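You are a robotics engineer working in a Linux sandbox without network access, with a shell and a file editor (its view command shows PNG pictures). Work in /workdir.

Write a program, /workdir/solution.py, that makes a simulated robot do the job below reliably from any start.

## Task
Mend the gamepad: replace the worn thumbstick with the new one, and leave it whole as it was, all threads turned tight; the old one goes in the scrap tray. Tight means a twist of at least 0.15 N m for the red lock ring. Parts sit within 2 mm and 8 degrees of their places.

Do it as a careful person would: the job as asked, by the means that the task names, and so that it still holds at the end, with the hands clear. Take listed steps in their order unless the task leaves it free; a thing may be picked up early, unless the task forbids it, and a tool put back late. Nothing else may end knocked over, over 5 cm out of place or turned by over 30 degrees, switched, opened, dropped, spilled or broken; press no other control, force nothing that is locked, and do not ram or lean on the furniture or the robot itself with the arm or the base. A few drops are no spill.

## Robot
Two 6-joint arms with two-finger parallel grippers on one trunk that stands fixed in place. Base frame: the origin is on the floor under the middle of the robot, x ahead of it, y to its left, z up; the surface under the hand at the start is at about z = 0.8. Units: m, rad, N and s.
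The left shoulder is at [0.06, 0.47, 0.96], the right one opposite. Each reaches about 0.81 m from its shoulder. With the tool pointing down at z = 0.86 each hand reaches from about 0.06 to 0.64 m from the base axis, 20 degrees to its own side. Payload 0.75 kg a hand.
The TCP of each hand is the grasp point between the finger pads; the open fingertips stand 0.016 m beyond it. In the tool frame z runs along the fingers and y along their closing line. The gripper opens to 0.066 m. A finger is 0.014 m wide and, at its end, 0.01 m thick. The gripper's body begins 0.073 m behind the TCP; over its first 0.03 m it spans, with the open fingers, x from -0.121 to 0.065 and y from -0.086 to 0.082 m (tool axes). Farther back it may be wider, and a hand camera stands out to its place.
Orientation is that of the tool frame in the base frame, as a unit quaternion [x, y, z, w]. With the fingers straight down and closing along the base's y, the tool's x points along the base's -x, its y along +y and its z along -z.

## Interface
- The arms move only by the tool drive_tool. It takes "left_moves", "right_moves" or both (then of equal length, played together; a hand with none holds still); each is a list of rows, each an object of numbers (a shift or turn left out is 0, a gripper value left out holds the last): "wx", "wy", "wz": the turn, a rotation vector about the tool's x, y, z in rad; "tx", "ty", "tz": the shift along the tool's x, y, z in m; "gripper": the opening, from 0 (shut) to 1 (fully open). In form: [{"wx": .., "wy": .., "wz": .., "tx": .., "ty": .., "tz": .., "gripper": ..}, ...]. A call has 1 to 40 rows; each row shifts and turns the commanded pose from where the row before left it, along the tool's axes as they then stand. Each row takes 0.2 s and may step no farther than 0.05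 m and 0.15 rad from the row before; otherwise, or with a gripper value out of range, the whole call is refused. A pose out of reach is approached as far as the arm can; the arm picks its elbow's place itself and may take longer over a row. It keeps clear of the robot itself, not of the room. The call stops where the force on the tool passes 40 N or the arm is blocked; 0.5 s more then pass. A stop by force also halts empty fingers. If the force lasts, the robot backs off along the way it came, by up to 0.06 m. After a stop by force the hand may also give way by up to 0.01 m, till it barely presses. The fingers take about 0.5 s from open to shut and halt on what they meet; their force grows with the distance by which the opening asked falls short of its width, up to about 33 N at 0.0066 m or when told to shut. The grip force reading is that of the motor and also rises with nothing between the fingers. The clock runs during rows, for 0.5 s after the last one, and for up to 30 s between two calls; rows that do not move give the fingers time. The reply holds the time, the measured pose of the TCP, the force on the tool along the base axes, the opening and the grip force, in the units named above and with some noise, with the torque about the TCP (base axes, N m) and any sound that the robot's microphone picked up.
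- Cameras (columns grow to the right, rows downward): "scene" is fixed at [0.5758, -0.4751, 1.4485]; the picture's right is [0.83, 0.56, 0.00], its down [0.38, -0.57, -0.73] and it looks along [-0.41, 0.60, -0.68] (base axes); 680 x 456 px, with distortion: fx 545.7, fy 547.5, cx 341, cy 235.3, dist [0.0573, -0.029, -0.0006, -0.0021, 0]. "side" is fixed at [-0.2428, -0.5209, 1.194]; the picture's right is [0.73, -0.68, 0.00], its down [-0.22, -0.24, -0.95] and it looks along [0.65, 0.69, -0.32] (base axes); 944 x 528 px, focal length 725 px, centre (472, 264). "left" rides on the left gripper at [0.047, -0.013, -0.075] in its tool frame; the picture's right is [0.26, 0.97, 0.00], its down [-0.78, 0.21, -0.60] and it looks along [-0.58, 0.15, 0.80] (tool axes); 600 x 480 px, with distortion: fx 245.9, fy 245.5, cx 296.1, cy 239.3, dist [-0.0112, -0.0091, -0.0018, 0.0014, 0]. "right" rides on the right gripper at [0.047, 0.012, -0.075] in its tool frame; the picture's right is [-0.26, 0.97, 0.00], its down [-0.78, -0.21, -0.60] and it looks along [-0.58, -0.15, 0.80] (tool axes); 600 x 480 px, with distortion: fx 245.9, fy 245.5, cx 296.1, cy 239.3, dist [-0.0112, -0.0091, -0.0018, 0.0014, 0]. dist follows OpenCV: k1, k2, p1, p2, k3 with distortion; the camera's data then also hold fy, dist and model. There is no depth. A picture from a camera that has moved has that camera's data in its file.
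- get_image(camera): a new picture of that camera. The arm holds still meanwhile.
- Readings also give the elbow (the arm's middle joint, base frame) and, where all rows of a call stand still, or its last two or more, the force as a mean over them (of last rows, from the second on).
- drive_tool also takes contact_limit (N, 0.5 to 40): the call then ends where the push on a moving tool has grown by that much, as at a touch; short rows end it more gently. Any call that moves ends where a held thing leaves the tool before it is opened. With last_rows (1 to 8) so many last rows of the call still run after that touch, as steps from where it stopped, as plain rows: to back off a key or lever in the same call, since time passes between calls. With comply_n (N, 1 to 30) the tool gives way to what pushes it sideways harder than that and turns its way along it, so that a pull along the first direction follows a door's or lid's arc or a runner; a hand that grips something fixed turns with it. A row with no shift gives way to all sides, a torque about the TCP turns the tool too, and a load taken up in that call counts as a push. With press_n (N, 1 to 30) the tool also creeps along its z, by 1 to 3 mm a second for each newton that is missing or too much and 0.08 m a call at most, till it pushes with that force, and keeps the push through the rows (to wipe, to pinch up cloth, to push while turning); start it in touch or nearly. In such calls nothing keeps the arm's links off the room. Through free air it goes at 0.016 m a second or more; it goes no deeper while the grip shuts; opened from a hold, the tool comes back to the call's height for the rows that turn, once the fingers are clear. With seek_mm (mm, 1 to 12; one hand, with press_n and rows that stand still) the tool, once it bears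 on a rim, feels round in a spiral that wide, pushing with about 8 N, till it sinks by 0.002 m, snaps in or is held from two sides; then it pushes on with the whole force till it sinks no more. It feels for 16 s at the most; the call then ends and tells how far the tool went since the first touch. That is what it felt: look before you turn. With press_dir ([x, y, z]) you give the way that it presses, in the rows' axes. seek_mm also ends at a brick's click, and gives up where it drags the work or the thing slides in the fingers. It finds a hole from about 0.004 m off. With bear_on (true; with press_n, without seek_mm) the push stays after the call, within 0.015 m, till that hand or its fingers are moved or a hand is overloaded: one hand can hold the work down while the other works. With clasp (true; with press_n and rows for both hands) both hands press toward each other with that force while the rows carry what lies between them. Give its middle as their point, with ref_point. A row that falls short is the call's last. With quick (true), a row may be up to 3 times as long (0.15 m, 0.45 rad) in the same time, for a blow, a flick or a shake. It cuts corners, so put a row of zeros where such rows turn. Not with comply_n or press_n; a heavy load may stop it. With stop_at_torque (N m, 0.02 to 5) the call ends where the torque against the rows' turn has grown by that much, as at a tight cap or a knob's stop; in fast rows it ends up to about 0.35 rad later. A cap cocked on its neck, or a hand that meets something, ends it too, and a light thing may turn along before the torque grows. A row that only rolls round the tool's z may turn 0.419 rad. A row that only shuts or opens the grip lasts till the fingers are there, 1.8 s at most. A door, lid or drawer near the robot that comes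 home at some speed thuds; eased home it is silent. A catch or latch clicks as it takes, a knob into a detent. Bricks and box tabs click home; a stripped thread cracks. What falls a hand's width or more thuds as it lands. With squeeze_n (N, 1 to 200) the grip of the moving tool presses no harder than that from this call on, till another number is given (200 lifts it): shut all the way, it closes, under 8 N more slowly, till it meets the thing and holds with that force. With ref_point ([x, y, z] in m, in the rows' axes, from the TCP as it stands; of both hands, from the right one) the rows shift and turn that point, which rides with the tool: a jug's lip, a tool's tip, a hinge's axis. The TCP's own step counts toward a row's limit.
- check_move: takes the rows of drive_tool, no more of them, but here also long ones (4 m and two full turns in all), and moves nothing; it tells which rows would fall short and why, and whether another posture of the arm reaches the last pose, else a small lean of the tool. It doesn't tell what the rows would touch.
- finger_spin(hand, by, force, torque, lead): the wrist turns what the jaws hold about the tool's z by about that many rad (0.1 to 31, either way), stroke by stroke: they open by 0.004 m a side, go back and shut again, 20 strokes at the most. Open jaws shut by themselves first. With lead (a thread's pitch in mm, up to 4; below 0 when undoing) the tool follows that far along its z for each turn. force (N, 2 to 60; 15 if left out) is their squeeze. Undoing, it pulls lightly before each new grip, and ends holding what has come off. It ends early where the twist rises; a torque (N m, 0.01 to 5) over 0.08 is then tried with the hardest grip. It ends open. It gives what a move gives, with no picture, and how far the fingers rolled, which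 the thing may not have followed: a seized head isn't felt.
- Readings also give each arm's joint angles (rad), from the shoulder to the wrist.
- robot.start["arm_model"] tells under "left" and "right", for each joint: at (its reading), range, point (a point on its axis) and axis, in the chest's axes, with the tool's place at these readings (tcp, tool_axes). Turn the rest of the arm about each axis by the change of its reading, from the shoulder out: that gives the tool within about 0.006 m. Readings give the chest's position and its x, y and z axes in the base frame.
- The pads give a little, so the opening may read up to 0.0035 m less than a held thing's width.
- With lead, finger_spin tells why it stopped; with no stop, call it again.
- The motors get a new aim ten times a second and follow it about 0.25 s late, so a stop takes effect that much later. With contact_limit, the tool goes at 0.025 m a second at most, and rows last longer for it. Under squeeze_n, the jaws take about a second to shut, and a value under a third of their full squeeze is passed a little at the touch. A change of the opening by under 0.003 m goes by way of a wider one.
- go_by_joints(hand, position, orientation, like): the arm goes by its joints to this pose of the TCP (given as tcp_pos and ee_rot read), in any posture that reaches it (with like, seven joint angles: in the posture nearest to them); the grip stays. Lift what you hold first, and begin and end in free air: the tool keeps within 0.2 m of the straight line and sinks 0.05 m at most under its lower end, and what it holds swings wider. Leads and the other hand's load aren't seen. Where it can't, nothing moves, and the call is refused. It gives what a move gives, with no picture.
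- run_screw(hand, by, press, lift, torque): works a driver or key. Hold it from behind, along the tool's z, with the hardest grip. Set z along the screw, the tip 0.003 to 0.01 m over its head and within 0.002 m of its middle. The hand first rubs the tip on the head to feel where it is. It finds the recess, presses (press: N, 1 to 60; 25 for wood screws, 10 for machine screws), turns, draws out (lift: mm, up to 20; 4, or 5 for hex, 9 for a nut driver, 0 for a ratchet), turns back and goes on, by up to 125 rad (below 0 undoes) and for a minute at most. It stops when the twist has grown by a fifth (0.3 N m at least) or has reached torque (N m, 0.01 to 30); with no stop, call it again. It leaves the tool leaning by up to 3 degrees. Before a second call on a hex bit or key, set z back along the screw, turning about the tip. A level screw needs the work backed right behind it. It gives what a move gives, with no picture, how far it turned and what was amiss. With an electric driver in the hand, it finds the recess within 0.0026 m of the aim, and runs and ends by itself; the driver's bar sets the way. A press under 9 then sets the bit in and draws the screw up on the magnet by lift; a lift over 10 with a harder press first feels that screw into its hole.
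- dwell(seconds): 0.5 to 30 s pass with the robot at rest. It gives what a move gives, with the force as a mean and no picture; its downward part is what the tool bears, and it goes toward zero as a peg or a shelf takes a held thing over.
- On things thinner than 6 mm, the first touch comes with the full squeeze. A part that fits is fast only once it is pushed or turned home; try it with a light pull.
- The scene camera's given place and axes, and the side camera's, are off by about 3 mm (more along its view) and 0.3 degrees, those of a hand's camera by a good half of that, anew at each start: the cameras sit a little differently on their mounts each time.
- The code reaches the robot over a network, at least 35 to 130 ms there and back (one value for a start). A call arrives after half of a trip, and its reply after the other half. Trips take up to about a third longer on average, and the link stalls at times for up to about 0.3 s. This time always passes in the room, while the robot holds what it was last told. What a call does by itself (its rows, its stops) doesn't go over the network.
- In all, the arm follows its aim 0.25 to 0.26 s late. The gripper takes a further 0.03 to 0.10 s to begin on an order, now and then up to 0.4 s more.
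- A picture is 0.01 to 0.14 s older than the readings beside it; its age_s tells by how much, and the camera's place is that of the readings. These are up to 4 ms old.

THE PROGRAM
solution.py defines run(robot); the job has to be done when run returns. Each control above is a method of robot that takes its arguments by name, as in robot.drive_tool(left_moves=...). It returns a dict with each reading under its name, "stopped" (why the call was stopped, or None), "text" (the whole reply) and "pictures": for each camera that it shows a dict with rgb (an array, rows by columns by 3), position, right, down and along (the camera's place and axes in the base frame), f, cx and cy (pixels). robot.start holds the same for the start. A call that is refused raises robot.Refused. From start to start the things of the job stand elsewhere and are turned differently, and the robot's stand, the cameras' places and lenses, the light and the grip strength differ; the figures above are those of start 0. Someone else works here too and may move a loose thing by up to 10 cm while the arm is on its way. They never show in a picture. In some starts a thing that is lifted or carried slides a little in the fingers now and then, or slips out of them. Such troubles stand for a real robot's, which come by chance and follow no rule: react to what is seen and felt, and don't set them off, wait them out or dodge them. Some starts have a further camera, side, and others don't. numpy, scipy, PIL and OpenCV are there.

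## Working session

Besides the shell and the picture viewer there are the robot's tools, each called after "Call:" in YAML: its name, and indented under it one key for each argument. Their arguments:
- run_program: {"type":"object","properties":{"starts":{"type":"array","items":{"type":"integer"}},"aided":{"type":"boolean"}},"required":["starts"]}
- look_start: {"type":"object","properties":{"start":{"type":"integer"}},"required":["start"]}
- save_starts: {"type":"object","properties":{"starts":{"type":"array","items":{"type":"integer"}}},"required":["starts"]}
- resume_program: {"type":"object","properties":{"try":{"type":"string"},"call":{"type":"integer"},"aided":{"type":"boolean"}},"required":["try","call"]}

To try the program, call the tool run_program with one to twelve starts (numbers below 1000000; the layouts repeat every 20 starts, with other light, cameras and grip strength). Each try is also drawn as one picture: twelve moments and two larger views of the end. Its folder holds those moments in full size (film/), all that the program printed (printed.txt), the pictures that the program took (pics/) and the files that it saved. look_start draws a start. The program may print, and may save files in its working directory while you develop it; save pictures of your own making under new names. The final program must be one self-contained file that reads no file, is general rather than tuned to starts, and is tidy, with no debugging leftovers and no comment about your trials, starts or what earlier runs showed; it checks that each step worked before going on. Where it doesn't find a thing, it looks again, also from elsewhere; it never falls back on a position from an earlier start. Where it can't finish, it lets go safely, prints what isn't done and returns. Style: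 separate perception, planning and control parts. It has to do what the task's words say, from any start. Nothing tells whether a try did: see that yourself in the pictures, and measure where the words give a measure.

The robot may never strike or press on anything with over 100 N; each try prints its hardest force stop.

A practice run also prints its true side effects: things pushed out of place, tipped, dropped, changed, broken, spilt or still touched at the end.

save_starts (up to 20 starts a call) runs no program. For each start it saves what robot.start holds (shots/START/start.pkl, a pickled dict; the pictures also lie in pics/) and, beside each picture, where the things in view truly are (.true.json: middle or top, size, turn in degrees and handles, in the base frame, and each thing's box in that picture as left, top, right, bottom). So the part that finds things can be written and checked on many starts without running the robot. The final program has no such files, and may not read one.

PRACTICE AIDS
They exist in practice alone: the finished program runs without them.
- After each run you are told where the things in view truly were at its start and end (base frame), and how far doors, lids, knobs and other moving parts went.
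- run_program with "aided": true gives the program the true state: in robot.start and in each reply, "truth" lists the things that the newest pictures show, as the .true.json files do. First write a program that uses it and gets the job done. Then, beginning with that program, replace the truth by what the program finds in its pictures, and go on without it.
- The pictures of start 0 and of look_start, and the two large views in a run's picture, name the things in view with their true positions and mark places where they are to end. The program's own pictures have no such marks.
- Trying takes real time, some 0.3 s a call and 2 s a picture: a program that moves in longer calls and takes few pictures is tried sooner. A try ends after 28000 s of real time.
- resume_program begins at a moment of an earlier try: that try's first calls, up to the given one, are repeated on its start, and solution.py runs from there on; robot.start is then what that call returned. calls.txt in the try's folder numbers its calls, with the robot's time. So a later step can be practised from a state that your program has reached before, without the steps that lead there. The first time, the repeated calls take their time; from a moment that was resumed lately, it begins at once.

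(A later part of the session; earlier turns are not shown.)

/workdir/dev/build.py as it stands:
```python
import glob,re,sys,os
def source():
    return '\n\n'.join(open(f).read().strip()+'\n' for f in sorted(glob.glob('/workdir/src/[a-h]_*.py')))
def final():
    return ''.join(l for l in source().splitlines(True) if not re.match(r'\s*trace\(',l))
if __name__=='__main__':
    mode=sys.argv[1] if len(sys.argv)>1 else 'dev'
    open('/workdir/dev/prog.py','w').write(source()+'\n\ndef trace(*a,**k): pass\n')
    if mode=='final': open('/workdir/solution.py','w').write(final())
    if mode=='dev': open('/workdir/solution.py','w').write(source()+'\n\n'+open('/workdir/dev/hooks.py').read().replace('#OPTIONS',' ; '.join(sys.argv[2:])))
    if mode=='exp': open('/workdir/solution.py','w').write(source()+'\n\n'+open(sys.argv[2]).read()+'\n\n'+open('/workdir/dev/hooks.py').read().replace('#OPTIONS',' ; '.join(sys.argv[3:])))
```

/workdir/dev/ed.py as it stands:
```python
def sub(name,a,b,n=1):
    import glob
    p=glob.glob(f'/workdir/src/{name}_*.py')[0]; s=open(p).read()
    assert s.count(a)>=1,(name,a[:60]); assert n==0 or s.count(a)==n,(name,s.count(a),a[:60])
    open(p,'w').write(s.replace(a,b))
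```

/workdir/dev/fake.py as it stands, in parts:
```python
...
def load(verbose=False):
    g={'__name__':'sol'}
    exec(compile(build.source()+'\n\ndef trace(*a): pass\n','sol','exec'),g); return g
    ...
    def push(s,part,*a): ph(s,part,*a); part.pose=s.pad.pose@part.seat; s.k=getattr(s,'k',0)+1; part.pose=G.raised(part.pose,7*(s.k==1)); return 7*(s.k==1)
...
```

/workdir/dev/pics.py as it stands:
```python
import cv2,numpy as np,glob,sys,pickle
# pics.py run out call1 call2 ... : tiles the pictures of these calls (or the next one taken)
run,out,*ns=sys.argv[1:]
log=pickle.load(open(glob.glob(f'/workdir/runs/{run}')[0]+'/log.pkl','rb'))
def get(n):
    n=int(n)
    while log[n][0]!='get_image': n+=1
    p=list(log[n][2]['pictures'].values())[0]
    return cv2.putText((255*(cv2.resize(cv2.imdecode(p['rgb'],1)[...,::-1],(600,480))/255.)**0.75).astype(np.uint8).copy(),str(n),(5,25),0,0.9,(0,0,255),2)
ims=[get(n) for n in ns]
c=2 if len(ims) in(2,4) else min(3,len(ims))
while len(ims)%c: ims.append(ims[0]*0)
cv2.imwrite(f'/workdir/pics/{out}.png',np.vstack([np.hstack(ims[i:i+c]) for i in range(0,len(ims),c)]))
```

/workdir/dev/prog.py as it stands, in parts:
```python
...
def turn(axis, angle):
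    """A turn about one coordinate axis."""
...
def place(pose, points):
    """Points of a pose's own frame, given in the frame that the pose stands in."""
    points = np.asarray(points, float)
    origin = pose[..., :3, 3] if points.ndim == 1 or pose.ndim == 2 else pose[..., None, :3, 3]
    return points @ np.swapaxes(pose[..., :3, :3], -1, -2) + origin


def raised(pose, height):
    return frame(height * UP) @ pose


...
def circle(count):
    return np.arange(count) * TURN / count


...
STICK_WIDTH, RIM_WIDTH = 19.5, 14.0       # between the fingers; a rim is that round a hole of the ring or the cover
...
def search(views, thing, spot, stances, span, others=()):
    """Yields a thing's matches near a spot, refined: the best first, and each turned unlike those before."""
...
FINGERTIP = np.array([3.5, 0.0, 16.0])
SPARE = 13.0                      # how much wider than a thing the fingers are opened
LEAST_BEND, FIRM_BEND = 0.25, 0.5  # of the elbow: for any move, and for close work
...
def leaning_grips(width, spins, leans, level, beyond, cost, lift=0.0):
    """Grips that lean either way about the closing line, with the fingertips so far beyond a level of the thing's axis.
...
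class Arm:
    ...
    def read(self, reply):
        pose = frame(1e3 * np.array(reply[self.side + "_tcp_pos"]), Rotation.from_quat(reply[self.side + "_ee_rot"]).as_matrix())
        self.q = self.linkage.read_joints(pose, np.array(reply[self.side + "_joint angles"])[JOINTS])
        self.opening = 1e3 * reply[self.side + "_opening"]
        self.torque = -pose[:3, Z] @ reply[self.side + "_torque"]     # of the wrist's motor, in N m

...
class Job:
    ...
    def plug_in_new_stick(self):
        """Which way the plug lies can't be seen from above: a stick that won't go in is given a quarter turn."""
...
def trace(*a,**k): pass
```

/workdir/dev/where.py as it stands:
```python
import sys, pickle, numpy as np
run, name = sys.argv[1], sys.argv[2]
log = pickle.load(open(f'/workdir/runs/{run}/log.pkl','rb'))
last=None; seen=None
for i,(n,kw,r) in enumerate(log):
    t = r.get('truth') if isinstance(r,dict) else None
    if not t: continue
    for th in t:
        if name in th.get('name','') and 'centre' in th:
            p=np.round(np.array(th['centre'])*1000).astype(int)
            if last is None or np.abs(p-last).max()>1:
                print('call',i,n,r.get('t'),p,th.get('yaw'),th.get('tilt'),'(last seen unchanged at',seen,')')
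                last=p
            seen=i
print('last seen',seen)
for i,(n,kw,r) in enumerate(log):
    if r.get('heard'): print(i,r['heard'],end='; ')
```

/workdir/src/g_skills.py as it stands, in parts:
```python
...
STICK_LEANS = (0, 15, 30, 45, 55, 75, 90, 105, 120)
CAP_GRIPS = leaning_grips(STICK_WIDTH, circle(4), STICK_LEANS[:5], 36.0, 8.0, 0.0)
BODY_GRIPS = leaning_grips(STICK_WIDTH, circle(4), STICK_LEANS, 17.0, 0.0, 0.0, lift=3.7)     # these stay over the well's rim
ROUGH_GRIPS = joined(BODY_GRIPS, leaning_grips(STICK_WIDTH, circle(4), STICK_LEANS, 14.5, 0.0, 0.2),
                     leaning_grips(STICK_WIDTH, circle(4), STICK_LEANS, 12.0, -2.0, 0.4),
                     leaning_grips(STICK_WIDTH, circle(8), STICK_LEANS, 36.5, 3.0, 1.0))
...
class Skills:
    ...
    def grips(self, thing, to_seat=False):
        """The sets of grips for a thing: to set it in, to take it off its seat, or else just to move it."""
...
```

```bash
cd /workdir; awk '/===== plug/,/===== press/' runs/044_start231/trace.txt | grep "plan\|put \|TROUBLE\|aside\|=====\|find" | cut -c1-140 | head -60; python dev/where.py 044_start231 'red lock' | awk '{print $2,$5,$6,$7}' | tr '\n' ';' | cut -c1-900; grep -n "plan lock\|plan cover" runs/044_start231/trace.txt; echo; grep -B12 -A3 "TROUBLE" runs/044_start223/trace.txt | grep -v "pic " | cut -c1-140
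```

```text
338 ===== plug_in_new_stick
338 plan new thumbstick left 1.28 19.50 [134.9 -28.2  30.2] h-81.1 s149.7
369 aside [ 1.  -0.2  0. ] -4.47
372 aside [ 0.6 -0.4  0. ] -3.52
376 aside [ 0.1 -0.4  0. ] -2.94
382 put new thumbstick height 15.93 [ -0.5   0.2 -15.9]
389 aside [ 0.5 -0.3  0. ] -4.02
396 put new thumbstick height 14.83 [ -1.3  -0.  -14.8]
399 aside [-0.2 -0.1  0. ] -2.87
405 put new thumbstick height 14.92 [ -0.7   0.5 -14.9]
408 aside [-0.3  0.5  0. ] -3.52
414 put new thumbstick height 15.62 [ -0.8   0.7 -15.6]
417 aside [0.1 0.1 0. ] -2.55
423 put new thumbstick height 14.91 [ -0.4   0.4 -14.9]
430 aside [0.4 0.1 0. ] -3.14
436 put new thumbstick height 15.56 [  0.5  -0.2 -15.6]
440 aside [-0.3 -0.4  0. ] -2.94
447 put new thumbstick height 14.88 [ -1.5   1.1 -14.9]
453 aside [-1.8  0.   0. ] -3.62
465 put new thumbstick height 0.01 [-1.2  1.3 -0. ]
470 TROUBLE the new thumbstick stuck 15 mm over its place
473 plan new thumbstick left 0.66 19.50 [101.7 -17.3  34.3] h178.3 s150.4
503 aside [-0.3 -0.1  0. ] -1.73
516 put new thumbstick height 4.88 [ 1.2 -0.3 -4.9]
543 ===== screw_ring_tight
543 plan lock ring left 7.92 44.60 [121.  104.6  16.2] h-164.1 s178.7
569 aside [0.  1.3 0. ] -4.96
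583 put lock ring height -1.54 [-1.4 -0.4  1.5]
588 TROUBLE no hand can take the lock ring to its place
591 TROUBLE no hand can take the lock ring to its place
594 plan lock ring left 2.03 44.60 [122.8 106.1  16.4] h108.7 s177.8
620 aside [0.1 0.  0. ] -2.89
632 aside [-0.3 -0.   0. ] -2.49
643 put lock ring height 2.27 [ 0.1  0.2 -2.3]
734 ===== press_cover_on
0 [413 121 835];153 [413 121 837];182 [413 121 839];211 [414 120 842];212 [414 120 844];214 [414 120 846];215 [413 121 842];217 [413 121 844];219 [414 120 849];220 [414 120 851];221 [413 121 853];223 [413 120 856];224 [412 122 856];225 [413 121 858];229 [412 121 864];231 [533 198 854];233 [532 198 819];235 [531 199 817];236 [531 199 814];238 [534 198 811];239 [533 199 807];240 [533 199 804];562 [535 198 805];563 [534 199 825];564 [535 199 855];568 [536 198 821];571 [536 198 816];572 [538 197 816];573 [537 199 812];575 [536 200 810];576 [534 200 806];577 [536 199 805];613 [536 200 825];614 [535 201 855];616 [410 121 872];618 [411 120 857];619 [413 122 857];622 [412 123 855];623 [410 125 851];625 [413 122 849];626 [413 123 847];628 [412 124 844];630 [415 122 844];631 [413 122 843];634 [412 122 840];641 [412 122 838];689 [412 122 836];709 [414 121 836];seen   ;pop; 540 snap; 775;
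73:37 plan cover left 2.09 51.68 [ 0.   0.  51.6] h-90.0 s180.0
817:543 plan lock ring left 7.92 44.60 [121.  104.6  16.2] h-164.1 s178.7
884:594 plan lock ring left 2.03 44.60 [122.8 106.1  16.4] h108.7 s177.8
1121:734 plan cover left 0.12 51.68 [ -0.3 150.3  20.5] h179.3 s179.8

71    l [-1.9 -0.3 70.1] h91 l0 err [ 0.5 -0.9  1.1] push0 F [-2.3  1.8 -1.1] op51.1 
72   fit cover 0.75 350 [-1.9 -1.3 51.4] h0.4 s0.6 [-0.   0.  -0.   0.   0.3 -0.1]
72   fit gamepad 0.92 287 [-1.7 -0.8 -0.4] h0.1 s0.3 [ 0.1 -0.2 -0.  -0.1 -0.1 -0.1]
72 drawn 20.63 pad lifted -0.19
73    r [-45.2 -76.3  60.2] h21 l52 err [-0.4 -1.5 -1.9]  F [-0.9 -0.5 -1.3] op0.0 
74    r [ -73.5 -104.4  101.6] h21 l52 err [-0.7  0.1  0.7]  F [ 0.7  1.3 -1.2] op0.0 
75    r [-175.8 -600.1  254.8] h-0 l1 err [-0.6 -1.3  4. ]  F [-1.2 -0.3 -1.3] op0.0 
76    l [-1.4 -0.7 75.8] h91 l0 err [ 0.2 -0.1 -0.8]  F [ 1.  -1.7 -0.3] op51.1 
77   fit cover 0.78 357 [-1.5 -1.7 57. ] h0.4 s0.5 [-0.  0. -0.  0.  0.  0.]
78    l [136.2  45.9  63.1] h91 l1 err [0. 0. 0.] push0 F [ 8.  -3.8  0.5] op0.0 stopped in row 11 (left hand): the held thing left the tool
78 TROUBLE stopped in row 11 (left hand): the held thing left the tool; the commanded pose is now the measured one
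79    l [135.3  46.3  63. ] h91 l1 err [-0.8  0.4 -0.1] push0 F [-4.9  1.7 -1.3] op0.0 
80    l [135.3  46.3  63. ] h91 l1 err [0. 0. 0.] push0 F [ 4.2 -2.2 -0.4] op0.0 
81    l [134.6  46.4  63.3] h91 l1 err [0. 0. 0.] push0 F [-4.4  2.2 -1.2] op7.8 
--
267   fit new thumbstick 0.73 104 [ -23.7 -113.6   -1. ] h50.5 s0.2 [-0.1  0.5 -0.4  0.5  0.2  9.4]
268    l [ -22.7 -116.6   52.6] h-49 l0 err [0. 0. 0.] push0 F [-1.6  2.1 -0.5] op32.2 
269    l [ -22.4 -115.2   43.4] h-39 l0 err [-1.5  0.5 -0.5]  F [-1.5  1.5 -0.3] op32.2 
270    l [ -22.  -116.3   44. ] h-39 l1 err [-1.  -0.8  0.6]  F [-0.4 -0.6  0.9] op32.2 
271    l [ -21.5 -116.    44. ] h-39 l1 err [-0.6 -0.4 -0. ]  F [ 0.3 -0.9  1.3] op32.2 
272    l [ -21.  -116.5   42.1] h-39 l1 err [-0.1 -0.9  0.5] push0 F [-1.5  2.6  1.1] op32.2 
273    l [ -21.  -116.1   38.8] h-39 l1 err [-0.2 -0.5 -0.8] push0 F [-4.2  5.6  1.1] op32.2 
274    l [ -21.9 -115.4   34.1] h-39 l1 err [-1.   0.2 -2.2] push0 F [-5.3  6.6  1. ] op32.2 
275    l [ -21.4 -115.9   30.9] h-39 l1 err [-0.6 -0.2 -1.1] push0 F [-3.5  5.1  2.2] op32.2 
276    l [ -21.7 -115.6   30.8] h-39 l1 err [-0.4  0.3 -0.1] push0 F [-5.2  6.4 -0.2] op32.2 
277    l [ -21.6 -115.7   30.9] h-39 l1 err [0. 0. 0.] push0 F [-4.3  3.9 -0.6] op28.2 
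277 TROUBLE the fingers shut to 28 mm on the new thumbstick, not to 20
278    l [ -21.6 -115.8   31. ] h-39 l1 err [-0.  -0.1  0.1] push0 F [-3.   3.9 -0.4] op28.2 
279    l [ -21.6 -115.8   31.1] h-39 l1 err [0.1 0.  0.1] push0 F [-0.1 -0.7 -0.1] op28.2 
280    l [ -21.6 -115.8   31.1] h-39 l1 err [0. 0. 0.] push0 F [ 0.6 -0.7  0.5] op36.3 
```

```bash
cd /workdir; awk '/===== plug/,/===== screw/' runs/044_start231/trace.txt | sed -n 1,75p | grep -v "pic " | cut -c1-130; python dev/pics.py 044_start231 a 362 376 382 396
```

```text
338 ===== plug_in_new_stick
338 plan new thumbstick left 1.28 19.50 [134.9 -28.2  30.2] h-81.1 s149.7
339    r [-175.  -492.   251.8] h1 l1 err [-3.2 -0.5  5.7]  F [-2.8 -0.4 -0.2] op65.7 
340    l [-180.3  308.4  249. ] h0 l1 err [0. 0. 0.] push0 F [-1.1 -0.1  1. ] op66.0 
341    l [133.5 -29.4  58.8] h99 l30 err [-1.4 -1.2 -6.5]  F [12.1 -7.  -0.6] op66.0 
342   fit new thumbstick 0.91 53 [136.3 -38.1  -3.3] h5.8 s0.8 [ 0.1  1.2 -1.3  0.9 -1.  -2.9]
343    l [132.8 -27.4  48.3] h95 l29 err [-2.1  0.1 -2.8]  F [ 6.  -2.6 -0.3] op66.0 
344    l [133.7 -27.6  46.6] h96 l30 err [-1.1 -0.3 -4.4]  F [10.4 -6.6  0. ] op66.0 
345    l [134.2 -28.3  49.1] h96 l30 err [-0.7 -0.9 -2. ]  F [ 5.1 -3.5 -0.2] op66.0 
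346   fit new thumbstick 0.75 70 [137.  -38.6  -3.4] h3.0 s1.3 [ 0.6 -0.6 -0.1 -0.1 -0.6 -2.8]
347    l [134.4 -27.8  48.8] h96 l29 err [0. 0. 0.] push0 F [ 2.6 -1.   0.2] op31.9 
348    l [132.3 -29.1  39.6] h92 l29 err [-3.4 -1.1 -1.4]  F [-7.8  4.9 -0.5] op31.9 
349    l [134.  -27.2  36.8] h93 l29 err [-1.4  0.5 -2.7]  F [ 9.9 -5.6 -0.7] op31.9 
350    l [134.8 -28.2  39.1] h92 l29 err [-0.9 -0.2 -1.9]  F [ 9.1 -6.5 -0.4] op31.9 
351    l [134.  -27.3  36.8] h92 l29 err [-1.6  0.6 -4.2]  F [10.4 -6.1 -0.2] op31.9 
352    l [134.3 -27.3  39.3] h93 l29 err [-1.4  0.6 -1.7]  F [-8.1  5.8 -0.5] op31.9 
353    l [134.4 -27.4  37.4] h93 l30 err [-1.3  0.5 -3.6]  F [ 3.9 -2.   0.4] op31.9 
354    l [133.9 -27.5  36.5] h92 l30 err [-1.7  0.4 -4.4]  F [-4.   1.9 -1.7] op31.9 
355    l [133.7 -27.2  30.6] h93 l29 err [-1.9  0.6 -3.4] push0 F [-10.3   5.9   1.3] op31.9 
356    l [134.  -27.   24.3] h93 l29 err [-1.6  0.9 -4.8] push0 F [-12.5   7.5   1.8] op31.9 
357    l [134.3 -27.3  24.8] h93 l29 err [ 0.3 -0.3  0.5] push0 F [-10.1   6.1  -0.1] op31.9 
358    l [136.3 -28.8  29.1] h92 l30 err [ 0.6 -0.9  0.1]  F [ 9.  -5.3  0.2] op31.9 
359    l [135.  -28.   28.5] h93 l29 err [-0.8 -0.  -0.7]  F [-0.1 -0.8  0.1] op31.9 
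360    l [135.  -28.   28.5] h92 l29 err [0. 0. 0.] push0 F [-0.2 -0.7 -1.4] op20.1 
360 TRUTH new thumbstick [136. -40.  20.] 4.00 1
361    l [134.1 -27.3  46.4] h92 l29 err [-0.9  0.8 -2.1]  F [-0.7 -0.4 -1.4] op19.9 
362    l [134.3 -26.8  78.1] h92 l29 err [0.2 0.5 1.7]  F [-12.1   7.7  -1.1] op19.9 
363   fit new thumbstick 0.89 60 [135.5 -37.7  47.5] h2.3 s1.2 [ 0.2 -0.3  1.3 -0.6 -0.1 -0.6]
364    l [ 4.2 40.8 82. ] h90 l30 err [0.8 0.6 2.7]  F [ 1.8 -1.2 -0.5] op19.9 
365   fit new thumbstick 0.79 72 [ 3.3 29.9 52.6] h-0.0 s1.7 [-1.   0.5  1.   0.4  1.7  0. ]
365   fit gamepad 0.92 454 [-0.8  1.1  0. ] h0.4 s0.1 [-4.5 -1.8 -1.6  0.2  0.   0.1]
366    l [-1.9 37.2 60. ] h90 l30 err [-1.3 -0.4 -0.6]  F [ 0.   0.3 -1.3] op19.9 
367    l [-1.  37.2 60.3] h90 l30 err [-0.4 -0.5  0.3]  F [ 2.3 -1.7 -0.3] op19.9 
368    l [-0.8 37.6 60.4] h90 l30 err [-0.2 -0.   0.1]  F [-1.9  0.1 -1.7] op19.9 
369   fit new thumbstick 0.82 72 [-1.4 26.7 32.6] h0.5 s1.5 [-0.6 -0.1  1.7 -0.3  1.2  0.3]
369   fit gamepad 0.91 466 [-1.3  1.1 -0.2] h0.3 s0.2 [-0.5 -0.  -0.2 -0.1 -0.  -0.1]
369 aside [ 1.  -0.2  0. ] -4.47
370    l [-0.9 37.5 59.1] h89 l30 err [-0.6 -0.1  0.5]  F [-1.9  0.8 -1.3] op19.9 
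371    l [-0.  37.8 59.5] h89 l30 err [0.1 0.2 0.4]  F [ 0.4 -0.4 -1.2] op19.9 
372   fit new thumbstick 0.79 68 [-1.4 26.9 31.7] h0.3 s2.1 [-0.7  0.  -0.1  0.1  1.1  0.6]
372   fit gamepad 0.91 477 [-1.4  0.9 -0.1] h0.3 s0.3 [-0.1 -0.1  0.1 -0.   0.   0. ]
372 aside [ 0.6 -0.4  0. ] -3.52
373    l [ 0.1 37.8 59.6] h87 l30 err [-0.3  0.5  0.1]  F [-0.8  0.8 -1.3] op19.9 
374    l [ 0.4 37.7 59.9] h87 l30 err [-0.   0.4  0.2]  F [ 0.5 -0.8 -1.2] op19.9 
375    l [ 0.3 37.7 59.1] h88 l30 err [-0.   0.3  0.3]  F [-1.7  0.8 -2. ] op19.9 
376   fit new thumbstick 0.77 70 [-1.  27.  31.1] h-0.4 s1.7 [ 0.   0.  -0.1  0.1 -0.1 -0.1]
376   fit gamepad 0.91 476 [-1.4  0.9 -0.1] h0.3 s0.3 [ 0. -0.  0. -0.  0. -0.]
376 aside [ 0.1 -0.4  0. ] -2.94
376 TRUTH new thumbstick [ 1. 27. 50.] 0.00 2
377    l [ 0.4 37.8 58.9] h88 l30 err [ 0.6 -0.2  2.3] push0 F [-7.8  5.3  5.4] op19.9 
378    l [ 0.4 37.8 58.9] h88 l29 err [ 0.9 -1.5  4.2] push-1 F [-1.7  0.8  9. ] op19.9 
379    l [ 0.4 37.9 58.6] h88 l29 err [ 1.3 -2.5  5.6] push-2 F [-1.7  0.6 11.2] op19.9 
380    l [ 0.5 38.  58.6] h87 l29 err [ 1.8 -3.7  7.6] push-3 F [ 1.5 -0.6 13.2] op19.9 
381    l [ 0.3 37.6 59.8] h87 l29 err [-0.1 -0.4  1.2] push0 F [-4.6  2.7 -1.5] op19.9 
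382   fit new thumbstick 0.79 70 [-0.9 26.8 31.9] h-1.4 s1.1 [ 0.1 -0.2  0.1 -0.2 -0.5 -0.3]
382   fit gamepad 0.92 476 [-1.2  0.9  0.1] h0.3 s0.3 [ 0.2 -0.   0.2 -0.  -0.1  0. ]
382 put new thumbstick height 15.93 [ -0.5   0.2 -15.9]
382 TRUTH new thumbstick [ 1. 26. 50.] -1.00 2
383    l [ 2.  37.1 60.1] h89 l29 err [ 1.4 -0.1  0.4]  F [ 2.7 -1.4 -1.3] op19.9 
384    l [ 0.7 37.4 60.2] h88 l29 err [0.2 0.  1.3]  F [-1.4  0.6 -1.4] op19.9 
385    l [ 0.4 38.1 59.2] h88 l29 err [-0.1  0.7  0.3]  F [-1.6  0.7 -1.8] op19.9 
386    l [-1.3 38.5 59.8] h88 l30 err [-0.9  1.1  0.9]  F [-2.   1.4  0.5] op19.9 
387    l [-0.7 37.8 60.7] h88 l30 err [-0.3  0.3  0.9]  F [-4.   3.1 -1.5] op19.9 
388    l [-0.7 37.6 59.5] h88 l30 err [-0.2 -0.   0.6]  F [-0.9  1.1 -1.8] op19.8 
389   fit new thumbstick 0.80 73 [-1.  26.7 32.4] h0.5 s0.4 [ 0.1  0.2  0.6  0.4 -0.3 -0. ]
389   fit gamepad 0.91 468 [-1.3  0.9  0.1] h0.3 s0.3 [-0.  0. -0.  0.  0.  0.]
```

View /workdir/pics/a.png

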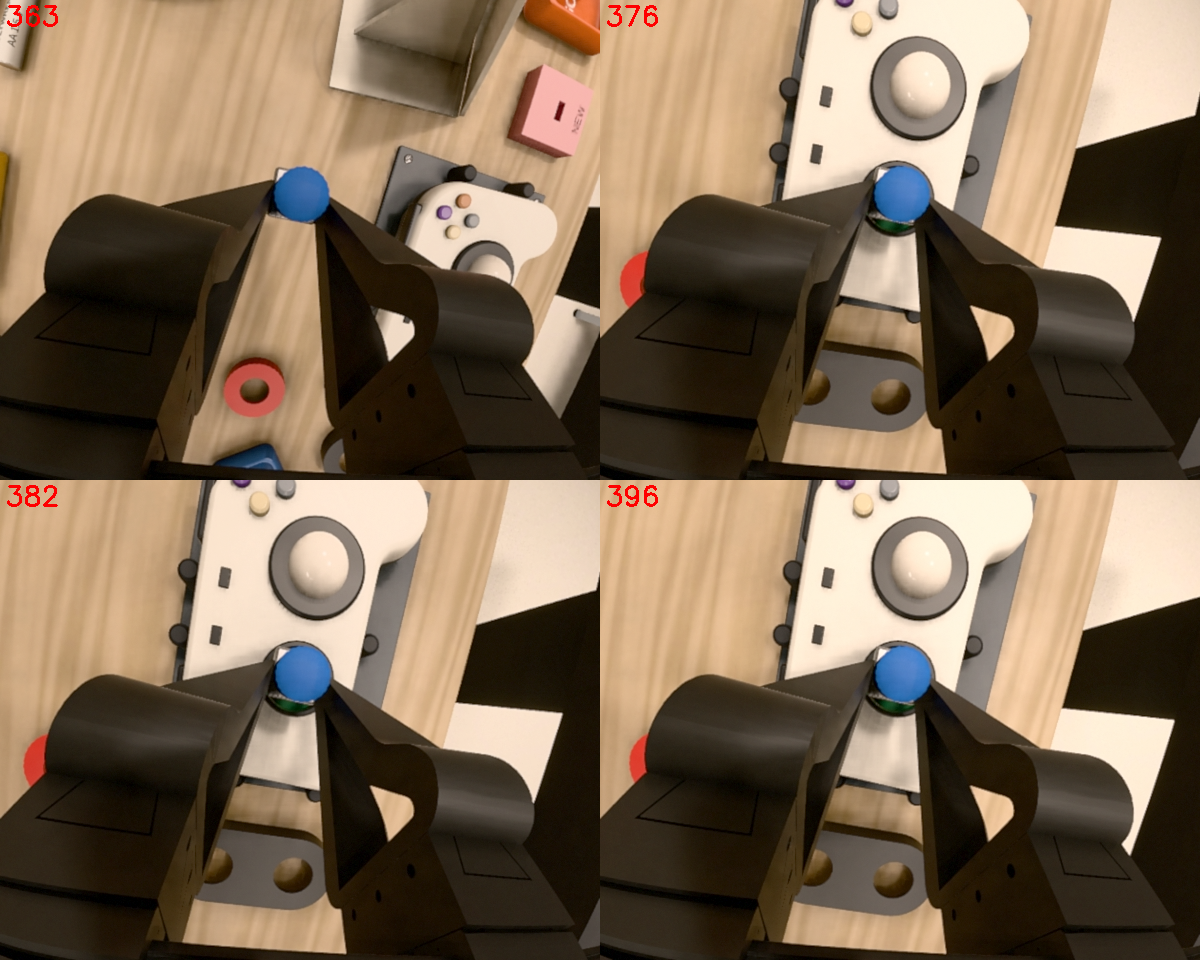

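```bash
cd /workdir; python - <<'EOF'
import pickle,numpy as np
log=pickle.load(open('runs/044_start231/log.pkl','rb'))
for i in (363,369,376,382,389,396,399,405,408,414,417,423,430,436,440,447,503,516,540):
    t={x['name']:x for x in log[i][2].get('truth') or []}
    s,p=t.get('new thumbstick'),t.get('white gamepad')
    if s and p: print(i,((np.array(s['centre'])-p['centre'])*1e3).round(),s['yaw'],s['tilt'],s['size'],s['foot_top_z'],p['centre'],p['yaw'])
EOF
awk '/===== plug/,/===== screw/' runs/044_start231/trace.txt | sed -n 75,200p | grep "fit\|put" | cut -c1-130 | head -24
python - <<'EOF'
import pickle,cv2,numpy as np
log=pickle.load(open('/workdir/runs/044_start231/log.pkl','rb'))
ims=[]
for n in (376,382,396,423):
    p=list(log[n][2]['pictures'].values())[0]
    im=cv2.imdecode(p['rgb'],1)[...,::-1][150:250,250:350]
    ims.append(cv2.resize((255*(im/255.)**0.6).astype(np.uint8),None,fx=4,fy=4,interpolation=cv2.INTER_CUBIC))
cv2.imwrite('/workdir/pics/a.png',np.hstack(ims))
EOF
```

```text
363 [131. -39.  43.] -86.0 1 [0.021, 0.021, 0.04] [0.849, 0.89] [0.417, 0.096, 0.826] -90.0
369 [-4. 25. 25.] -89.0 1 [0.021, 0.021, 0.04] [0.831, 0.871] [0.417, 0.096, 0.826] -90.0
376 [-3. 26. 24.] -90.0 2 [0.021, 0.021, 0.04] [0.829, 0.87] [0.417, 0.096, 0.826] -90.0
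382 [-3. 25. 24.] -91.0 2 [0.021, 0.021, 0.04] [0.83, 0.871] [0.417, 0.096, 0.826] -90.0
389 [-3. 25. 24.] -90.0 4 [0.021, 0.021, 0.04] [0.829, 0.871] [0.417, 0.096, 0.826] -90.0
396 [-2. 26. 23.] -91.0 4 [0.021, 0.021, 0.04] [0.828, 0.87] [0.417, 0.096, 0.826] -90.0
399 [-2. 25. 24.] -90.0 4 [0.021, 0.021, 0.04] [0.829, 0.87] [0.417, 0.096, 0.826] -90.0
405 [-2. 25. 23.] -90.0 4 [0.021, 0.021, 0.04] [0.828, 0.87] [0.417, 0.096, 0.826] -90.0
408 [-3. 25. 23.] -90.0 3 [0.021, 0.021, 0.04] [0.829, 0.87] [0.417, 0.096, 0.826] -90.0
414 [-3. 25. 23.] -90.0 4 [0.021, 0.021, 0.04] [0.828, 0.87] [0.417, 0.096, 0.826] -90.0
417 [-2. 24. 23.] -89.0 3 [0.021, 0.021, 0.04] [0.828, 0.87] [0.417, 0.096, 0.826] -90.0
423 [-2. 24. 23.] -90.0 3 [0.021, 0.021, 0.04] [0.829, 0.87] [0.417, 0.096, 0.826] -90.0
430 [-2. 26. 24.] -90.0 3 [0.021, 0.021, 0.04] [0.829, 0.87] [0.417, 0.096, 0.826] -90.0
436 [-4. 27. 23.] -91.0 4 [0.021, 0.021, 0.04] [0.829, 0.87] [0.417, 0.096, 0.826] -90.0
440 [-3. 25. 24.] -90.0 3 [0.021, 0.021, 0.04] [0.829, 0.871] [0.417, 0.096, 0.826] -90.0
447 [-3. 24. 23.] -91.0 4 [0.021, 0.021, 0.04] [0.829, 0.87] [0.418, 0.095, 0.826] -90.0
503 [-5. 27. 25.] -90.0 0 [0.021, 0.021, 0.04] [0.831, 0.871] [0.418, 0.095, 0.826] -90.0
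516 [-3. 26. 16.] -89.0 1 [0.021, 0.021, 0.04] [0.821, 0.862] [0.416, 0.096, 0.826] -90.0
540 [-4. 27. 11.] -90.0 4 [0.021, 0.021, 0.04] [0.816, 0.857] [0.416, 0.096, 0.826] -90.0
389   fit gamepad 0.91 468 [-1.3  0.9  0.1] h0.3 s0.3 [-0.  0. -0.  0.  0.  0.]
396   fit new thumbstick 0.85 70 [ 0.1 26.9 30.6] h-0.8 s1.0 [-0.   0.1 -0.7  0.1  0.1 -0. ]
396   fit gamepad 0.92 479 [-1.1  0.8 -0.1] h0.2 s0.3 [ 0.1 -0.1 -0.2  0.  -0.  -0.1]
396 put new thumbstick height 14.83 [ -1.3  -0.  -14.8]
399   fit new thumbstick 0.86 71 [ 0.5 26.6 30.9] h0.2 s0.5 [-0.  -0.  -0.  -0.  -0.  -0.2]
399   fit gamepad 0.92 475 [-1.1  0.8 -0.2] h0.3 s0.2 [-0.   0.  -0.1  0.  -0.   0. ]
405   fit new thumbstick 0.83 73 [ 0.3 26.4 30.7] h-0.6 s0.7 [ 0.  -0.   0.1 -0.  -0.1 -0.2]
405   fit gamepad 0.92 477 [-1.2  0.8 -0.1] h0.2 s0.3 [-0.1 -0.1  0.1 -0.   0.  -0.1]
405 put new thumbstick height 14.92 [ -0.7   0.5 -14.9]
408   fit new thumbstick 0.80 76 [-1.1 26.5 31.7] h-0.2 s0.3 [ 0.  -0.1  0.7 -0.1 -0.1 -0.3]
408   fit gamepad 0.91 468 [-1.3  0.9 -0.1] h0.2 s0.3 [-0.1  0.1 -0.   0.   0.   0. ]
414   fit new thumbstick 0.77 77 [-1.  26.6 31.3] h-1.1 s0.5 [ 0.   0.   0.2 -0.  -0.1 -0.3]
414   fit gamepad 0.91 470 [-1.1  0.7 -0.2] h0.2 s0.3 [ 0.3 -0.2 -0.  -0.  -0.  -0. ]
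414 put new thumbstick height 15.62 [ -0.8   0.7 -15.6]
417   fit new thumbstick 0.82 71 [-0.2 25.6 30.8] h1.1 s0.6 [-0.2  0.  -0.8 -0.   0.3  0.7]
417   fit gamepad 0.93 464 [-0.8  0.8 -0.1] h0.2 s0.2 [ 0.2  0.1  0.1  0.1 -0.1 -0. ]
423   fit new thumbstick 0.78 72 [-0.2 25.6 30.8] h0.6 s0.1 [-0.   0.1 -0.1  0.2 -0.1  0.2]
423   fit gamepad 0.93 463 [-0.9  0.8 -0. ] h0.1 s0.2 [-0.1 -0.   0.  -0.   0.1 -0. ]
423 put new thumbstick height 14.91 [ -0.4   0.4 -14.9]
430   fit new thumbstick 0.80 69 [-0.3 27.4 31.2] h0.0 s0.5 [-0.1 -0.3  0.2 -0.5  0.3 -0.2]
430   fit gamepad 0.90 481 [-0.8  1.  -0.2] h0.2 s0.3 [ 0.1  0.2 -0.2 -0.1 -0.   0. ]
436   fit new thumbstick 0.76 72 [-1.2 27.4 31.4] h-1.8 s0.4 [ 0.  -0.3  0.4 -0.5  0.  -0.5]
436   fit gamepad 0.89 482 [-0.9  0.3 -0. ] h0.1 s0.3 [-0.1 -0.6  0.2 -0.  -0.1 -0. ]
436 put new thumbstick height 15.56 [  0.5  -0.2 -15.6]
```

View /workdir/pics/a.png

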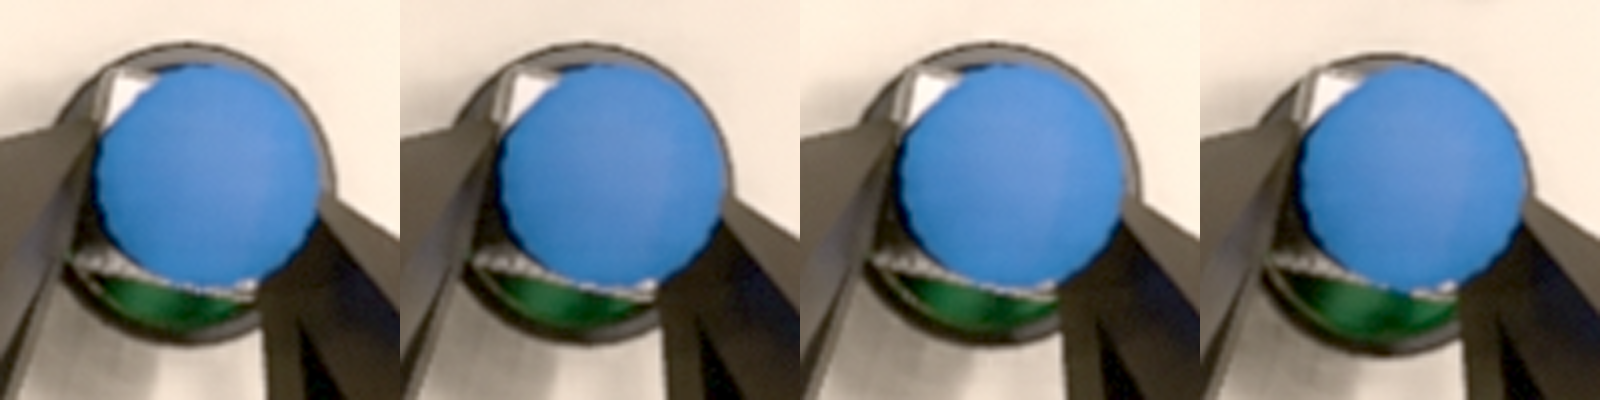

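```bash
cd /workdir; python dev/build.py lib; cat > dev/z9.py <<'EOF'
import re,glob,pickle,numpy as np
from scipy.spatial.transform import Rotation as R
out=[]
for f in sorted(glob.glob('/workdir/runs/0[34]*/trace.txt')):
    if int(f.split('/')[-2][:3])<36: continue
    t=open(f).read()
    m=re.search(r'===== plug_in_new_stick(.*?)=====',t,re.S)
    if not m: continue
    puts=[(int(n),float(h)) for n,h,z in re.findall(r'(\d+) put new thumbstick height (\S+).*\n\d+ TRUTH new thumbstick \[.*?(\S+)\]',m.group(1)) if float(z)>35]
    if not puts: continue
    log=pickle.load(open(f.replace('trace.txt','log.pkl'),'rb'))
    n=puts[0][0]; pic=list(log[n][2]['pictures'].values())[0]; side=list(log[n][2]['pictures'])[0]
    r=next(log[k][2] for k in range(n,0,-1) if 'left_tcp_pos' in log[k][2])
    M=R.from_quat(r[side+'_ee_rot']).as_matrix(); tip=np.array(r[side+'_tcp_pos'])+M@[0.0035,0,0.016]
    v=np.array(pic['position'])-tip
    out.append((round(np.degrees(np.arccos(v[2]/np.linalg.norm(v)))),round(np.degrees(np.arccos(-M[2,2]))),side,f.split('/')[-2],[round(h) for n,h in puts]))
for o in sorted(out): print(*o)
EOF
python dev/z9.py
```

```text
Traceback (most recent call last):
  File "/workdir/dev/z9.py", line 11, in <module>
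    log=pickle.load(open(f.replace('trace.txt','log.pkl'),'rb'))
                    ~~~~^^^^^^^^^^^^^^^^^^^^^^^^^^^^^^^^^^^^^^^
FileNotFoundError: [Errno 2] No such file or directory: '/workdir/runs/036_start104/log.pkl'
```

```bash
cd /workdir; sed -i "s/    if not puts: continue/    if not puts or not glob.glob(f.replace('trace.txt','log.pkl')): continue/" dev/z9.py; python dev/z9.py; df -h /workdir | tail -1; du -sh runs
```

```text
8 30 left 044_start231 [16, 15, 15, 16, 15, 16, 15, 5]
10 18 left 042_start209 [7]
12 17 right 042_start212 [6]
13 15 left 042_start215 [6]
14 14 left 037_start129 [7]
14 14 right 036_start112 [8]
16 11 left 044_start221 [5]
17 10 left 041_start201 [5]
18 10 left 044_start229 [7]
18 11 right 042_start217 [4]
18 43 left 042_start219 [3, 13, 13, 13, 7]
18 44 left 040_start159 [7]
19 7 left 041_start206 [10, 9, 8]
19 9 left 041_start204 [7]
19 41 left 040_start156 [6]
21 5 left 042_start214 [3]
23 47 left 042_start202 [6]
23 47 left 044_start222 [6]
24 3 left 040_start143 [6]
24 3 left 042_start213 [6]
25 1 left 044_start226 [6]
25 2 left 040_start147 [14, 6]
25 3 left 037_start138 [4]
25 4 left 041_start210 [7]
25 6 left 040_start154 [4]
25 48 left 042_start216 [7]
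25 49 left 040_start162 [5]
26 1 left 040_start145 [6]
26 2 left 041_start205 [6]
26 3 left 041_start203 [6]
26 3 left 044_start223 [7]
26 4 left 044_start230 [6]
27 1 left 044_start225 [7]
27 3 left 037_start130 [6]
27 3 left 041_start200 [7]
27 4 left 040_start170 [6]
28 2 left 036_start101 [13, 4]
28 3 left 037_start125 [6]
28 3 left 037_start127 [5]
28 4 left 044_start220 [14, 7]
29 3 left 037_start126 [5]
29 3 left 042_start218 [5]
36 10 left 044_start224 [6]
39 13 left 044_start228 [13, 4]
39 14 right 036_start108 [3]
40 15 left 040_start169 [4]
41 15 left 041_start209 [3]
41 16 left 040_start155 [4]
42 16 left 044_start227 [3]
43 17 left 042_start208 [4]
52 27 left 036_start111 [3]
69 43 left 041_start211 [4]
69 44 left 040_start151 [5]
/dev/vda        252G  7.1G   75G   9% /
4.8G	runs
```

```bash
cd /workdir; python - <<'EOF'
import re,glob
for st in ('remove_cover','scrap_worn_stick'):
    res=[]
    for f in sorted(glob.glob('runs/04[0124]*/trace.txt')):
        t=open(f).read()
        m=re.search(r'===== '+st+r'(.*?)=====',t,re.S)
        if not m: continue
        L=m.group(1).splitlines()
        for i,l in enumerate(L):
            if 'HEARD pop' in l:
                p=re.search(r'push(\S+) F \[(.*?)\] op(\S+)',L[i+1]); 
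                lifted=max([float(x) for x in re.findall(r'pad lifted (\S+)',m.group(1))] or [0])
                res.append((f[5:17].replace('_start','/'),p and p.group(1),round(lifted,1)))
    print(st,' '.join(f'{b}:{c}' if b not in('10',None) and c<1.5 else f'{a}={b}:{c}' for a,b,c in res))
EOF
```

```text
remove_cover 1:-0.1 1:0.1 1:-0.1 1:-0.6 1:0.1 0:-0.1 1:0.4 1:0.2 1:-0.2 1:-0.0 1:-0.2 1:0.0 1:-0.1 1:0.0 1:0.1 1:-0.3 0:0.1 1:0.5 1:-0.3 1:-0.1 0:-0.0 1:-0.0 1:-0.1 0:0.0 1:-0.2 1:0.1 1:0.2 0:0.1 1:-0.0 1:0.0 1:0.0 1:0.0 1:-0.1 1:0.2 1:-0.3 1:-0.1 0:-0.1 1:-0.2 1:-0.2 1:-0.1 1:-0.2 1:-0.1 1:0.3 1:0.1 1:0.0 1:0.2
scrap_worn_stick 040/143=10:0.1 040/145=10:0.7 040/147=10:0.3 040/151=10:1.0 1:0.4 040/155=10:0.2 040/156=10:0.9 040/159=10:-0.5 040/162=10:0.2 040/169=0:4.6 040/170=10:-0.1 041/200=10:1.1 041/201=10:0.1 041/202=10:0.8 041/203=10:0.3 041/204=10:0.2 041/205=10:-0.0 041/206=10:0.8 041/209=10:1.2 0:0.3 041/211=10:-0.1 042/202=10:0.5 042/207=10:0.7 042/208=10:-0.0 042/209=10:1.0 042/212=10:0.7 042/213=10:0.4 1:-0.0 042/215=10:-0.4 042/216=10:1.2 042/217=10:0.2 042/218=10:0.5 1:0.4 0:0.8 044/221=10:1.1 044/222=10:1.4 044/223=10:-0.1 044/224=10:0.8 044/225=10:-0.0 044/226=10:0.3 044/227=10:2.5 044/228=10:0.7 044/230=10:-0.3 044/231=10:0.7
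```

```bash
cd /workdir/dev; python - <<'EOF'
from ed import sub
sub('d','''def rim_grips(holes''','''def seen_from_aside(grips):
    """The same grips, dearer where the hand's camera would look along the thing's axis and see only its top."""
    sight_lines = grips.poses[:, :3, :3] @ (CAMERA - FINGERTIP)
    off_axis = np.arctan2(norm(sight_lines[:, :2], axis=1), sight_lines[:, 2])
    return grips._replace(costs=grips.costs + np.maximum(0, 1 - off_axis / 0.6))


def rim_grips(holes''')
sub('d','''FINGERTIP = np.array([3.5, 0.0, 16.0])
''','''FINGERTIP, CAMERA = np.array([[3.5, 0.0, 16.0], [47.0, 0.0, -75.0]])      # in the tool frame
''')
sub('g','''BODY_GRIPS = leaning_grips(STICK_WIDTH, circle(4), STICK_LEANS, 17.0, 0.0, 0.0, lift=3.7)     # these stay over the well's rim
''','''BODY_GRIPS = leaning_grips(STICK_WIDTH, circle(4), STICK_LEANS, 17.0, 0.0, 0.0, lift=3.7)     # these stay over the well's rim
''')
sub('g','''            setting, taking, moving = [BODY_GRIPS], [CAP_GRIPS], [ROUGH_GRIPS]''','''            setting, taking, moving = [seen_from_aside(BODY_GRIPS)], [CAP_GRIPS], [ROUGH_GRIPS]''')
sub('g','''DITHER = np.vstack([np.zeros((2, 3)), place(turn(Z, 2 * circle(5)), (0.9, 0, 0))])''',
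'''DITHER = place(turn(Z, 2.4 * np.arange(10)), (1, 0, 0)) * np.r_[0, 0, np.linspace(0.9, 1.9, 8)][:, None]    # a spiral''')
sub('g','''        least_bend, offers = FIRM_BEND if to_seat else LEAST_BEND, []
''','''        least_bend, offers = FIRM_BEND if to_seat else LEAST_BEND, []
        resting = raised(thing.pose, max(0, -place(thing.pose, thing.points)[:, Z].min()))
''')
sub('g','''takes, opening = thing.pose @ grips.poses, grips.width + SPARE''','''takes, opening = resting @ grips.poses, grips.width + SPARE''')
sub('g','for pull in (1, 10):','for pull in (1, 10, 14):')
EOF
cd ..; python dev/build.py lib; cd dev; (OMP_NUM_THREADS=1 python fake3.py 0 > /tmp/f0.txt 2>&1 &) ; OMP_NUM_THREADS=1 python fake3.py 1 > /tmp/f1.txt 2>&1; sleep 20; cut -c1-220 /tmp/f0.txt /tmp/f1.txt | head -60
```

```text
143 cover:l3.0/0 worn:l5.1/30 lock:l0.0/0 10
145 cover:l3.2/0 worn:r2.2/30 lock:l0.1/0 33
151 cover:l2.0/0 worn:r2.9/45 [the left arm has no clear way to the place] [the left arm has no clear way to the place] [the left arm has no clear way to the place] [the left arm has no clear way to the place] [the left 
155 cover:l2.1/0 worn:r2.3/30 lock:l0.1/0 25
159 cover:l2.6/0 worn:r2.3/30 lock:l0.0/0 27
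169 cover:l2.1/0 worn:r2.8/45 lock:l0.1/0 26
200 cover:l2.0/0 worn:r2.7/45 lock:l0.1/0 25
202 cover:l2.1/0 worn:r2.3/30 [the left arm has no clear way to the place] [the left arm has no clear way to the place] [the left arm has no clear way to the place] [the left arm has no clear way to the place] [the left 
204 cover:l2.7/0 worn:r2.4/30 [the left arm has no clear way to the place] [the left arm has no clear way to the place] [the left arm has no clear way to the place] [the left arm has no clear way to the place] [the left 
206 cover:l4.1/0 worn:r2.3/30 lock:l0.1/0 36
144 cover:l2.8/0 worn:r2.4/30 [the left arm has no clear way to the place] [the left arm has no clear way to the place] [the left arm has no clear way to the place] [the left arm has no clear way to the place] [the left 
147 cover:l2.1/0 worn:r2.8/45 lock:l0.0/0 18
154 cover:l2.0/0 worn:l4.4/30 lock:l0.1/0 10
156 cover:l2.0/0 worn:l4.3/30 l gap -5 h 64 bad False in settle/line [the left arm has no clear way to the place] [the left arm has no clear way to the place] [the left arm has no clear way to the place] [the left arm ha
162 cover:l2.1/0 worn:r2.3/30 [the left arm has no clear way to the place] [the left arm has no clear way to the place] [the left arm has no clear way to the place] [the left arm has no clear way to the place] [the left 
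170 cover:l2.2/0 worn:r2.3/30 lock:l0.1/0 25
201 cover:l2.2/0 worn:r2.4/30 lock:l0.0/0 24
203 cover:l3.0/0 worn:l4.9/30 lock:l0.0/0 10
205 cover:l3.2/0 worn:r2.2/30 lock:l0.1/0 33
207 cover:l2.1/0 worn:r2.8/45 lock:l0.0/0 19
209 cover:l2.1/0 worn:r2.8/45 lock:l0.0/0 25
211 cover:l2.0/0 worn:r3.0/45 [the left arm has no clear way to the place] [the left arm has no clear way to the place] [the left arm has no clear way to the place] [the left arm has no clear way to the place] [the left 
```

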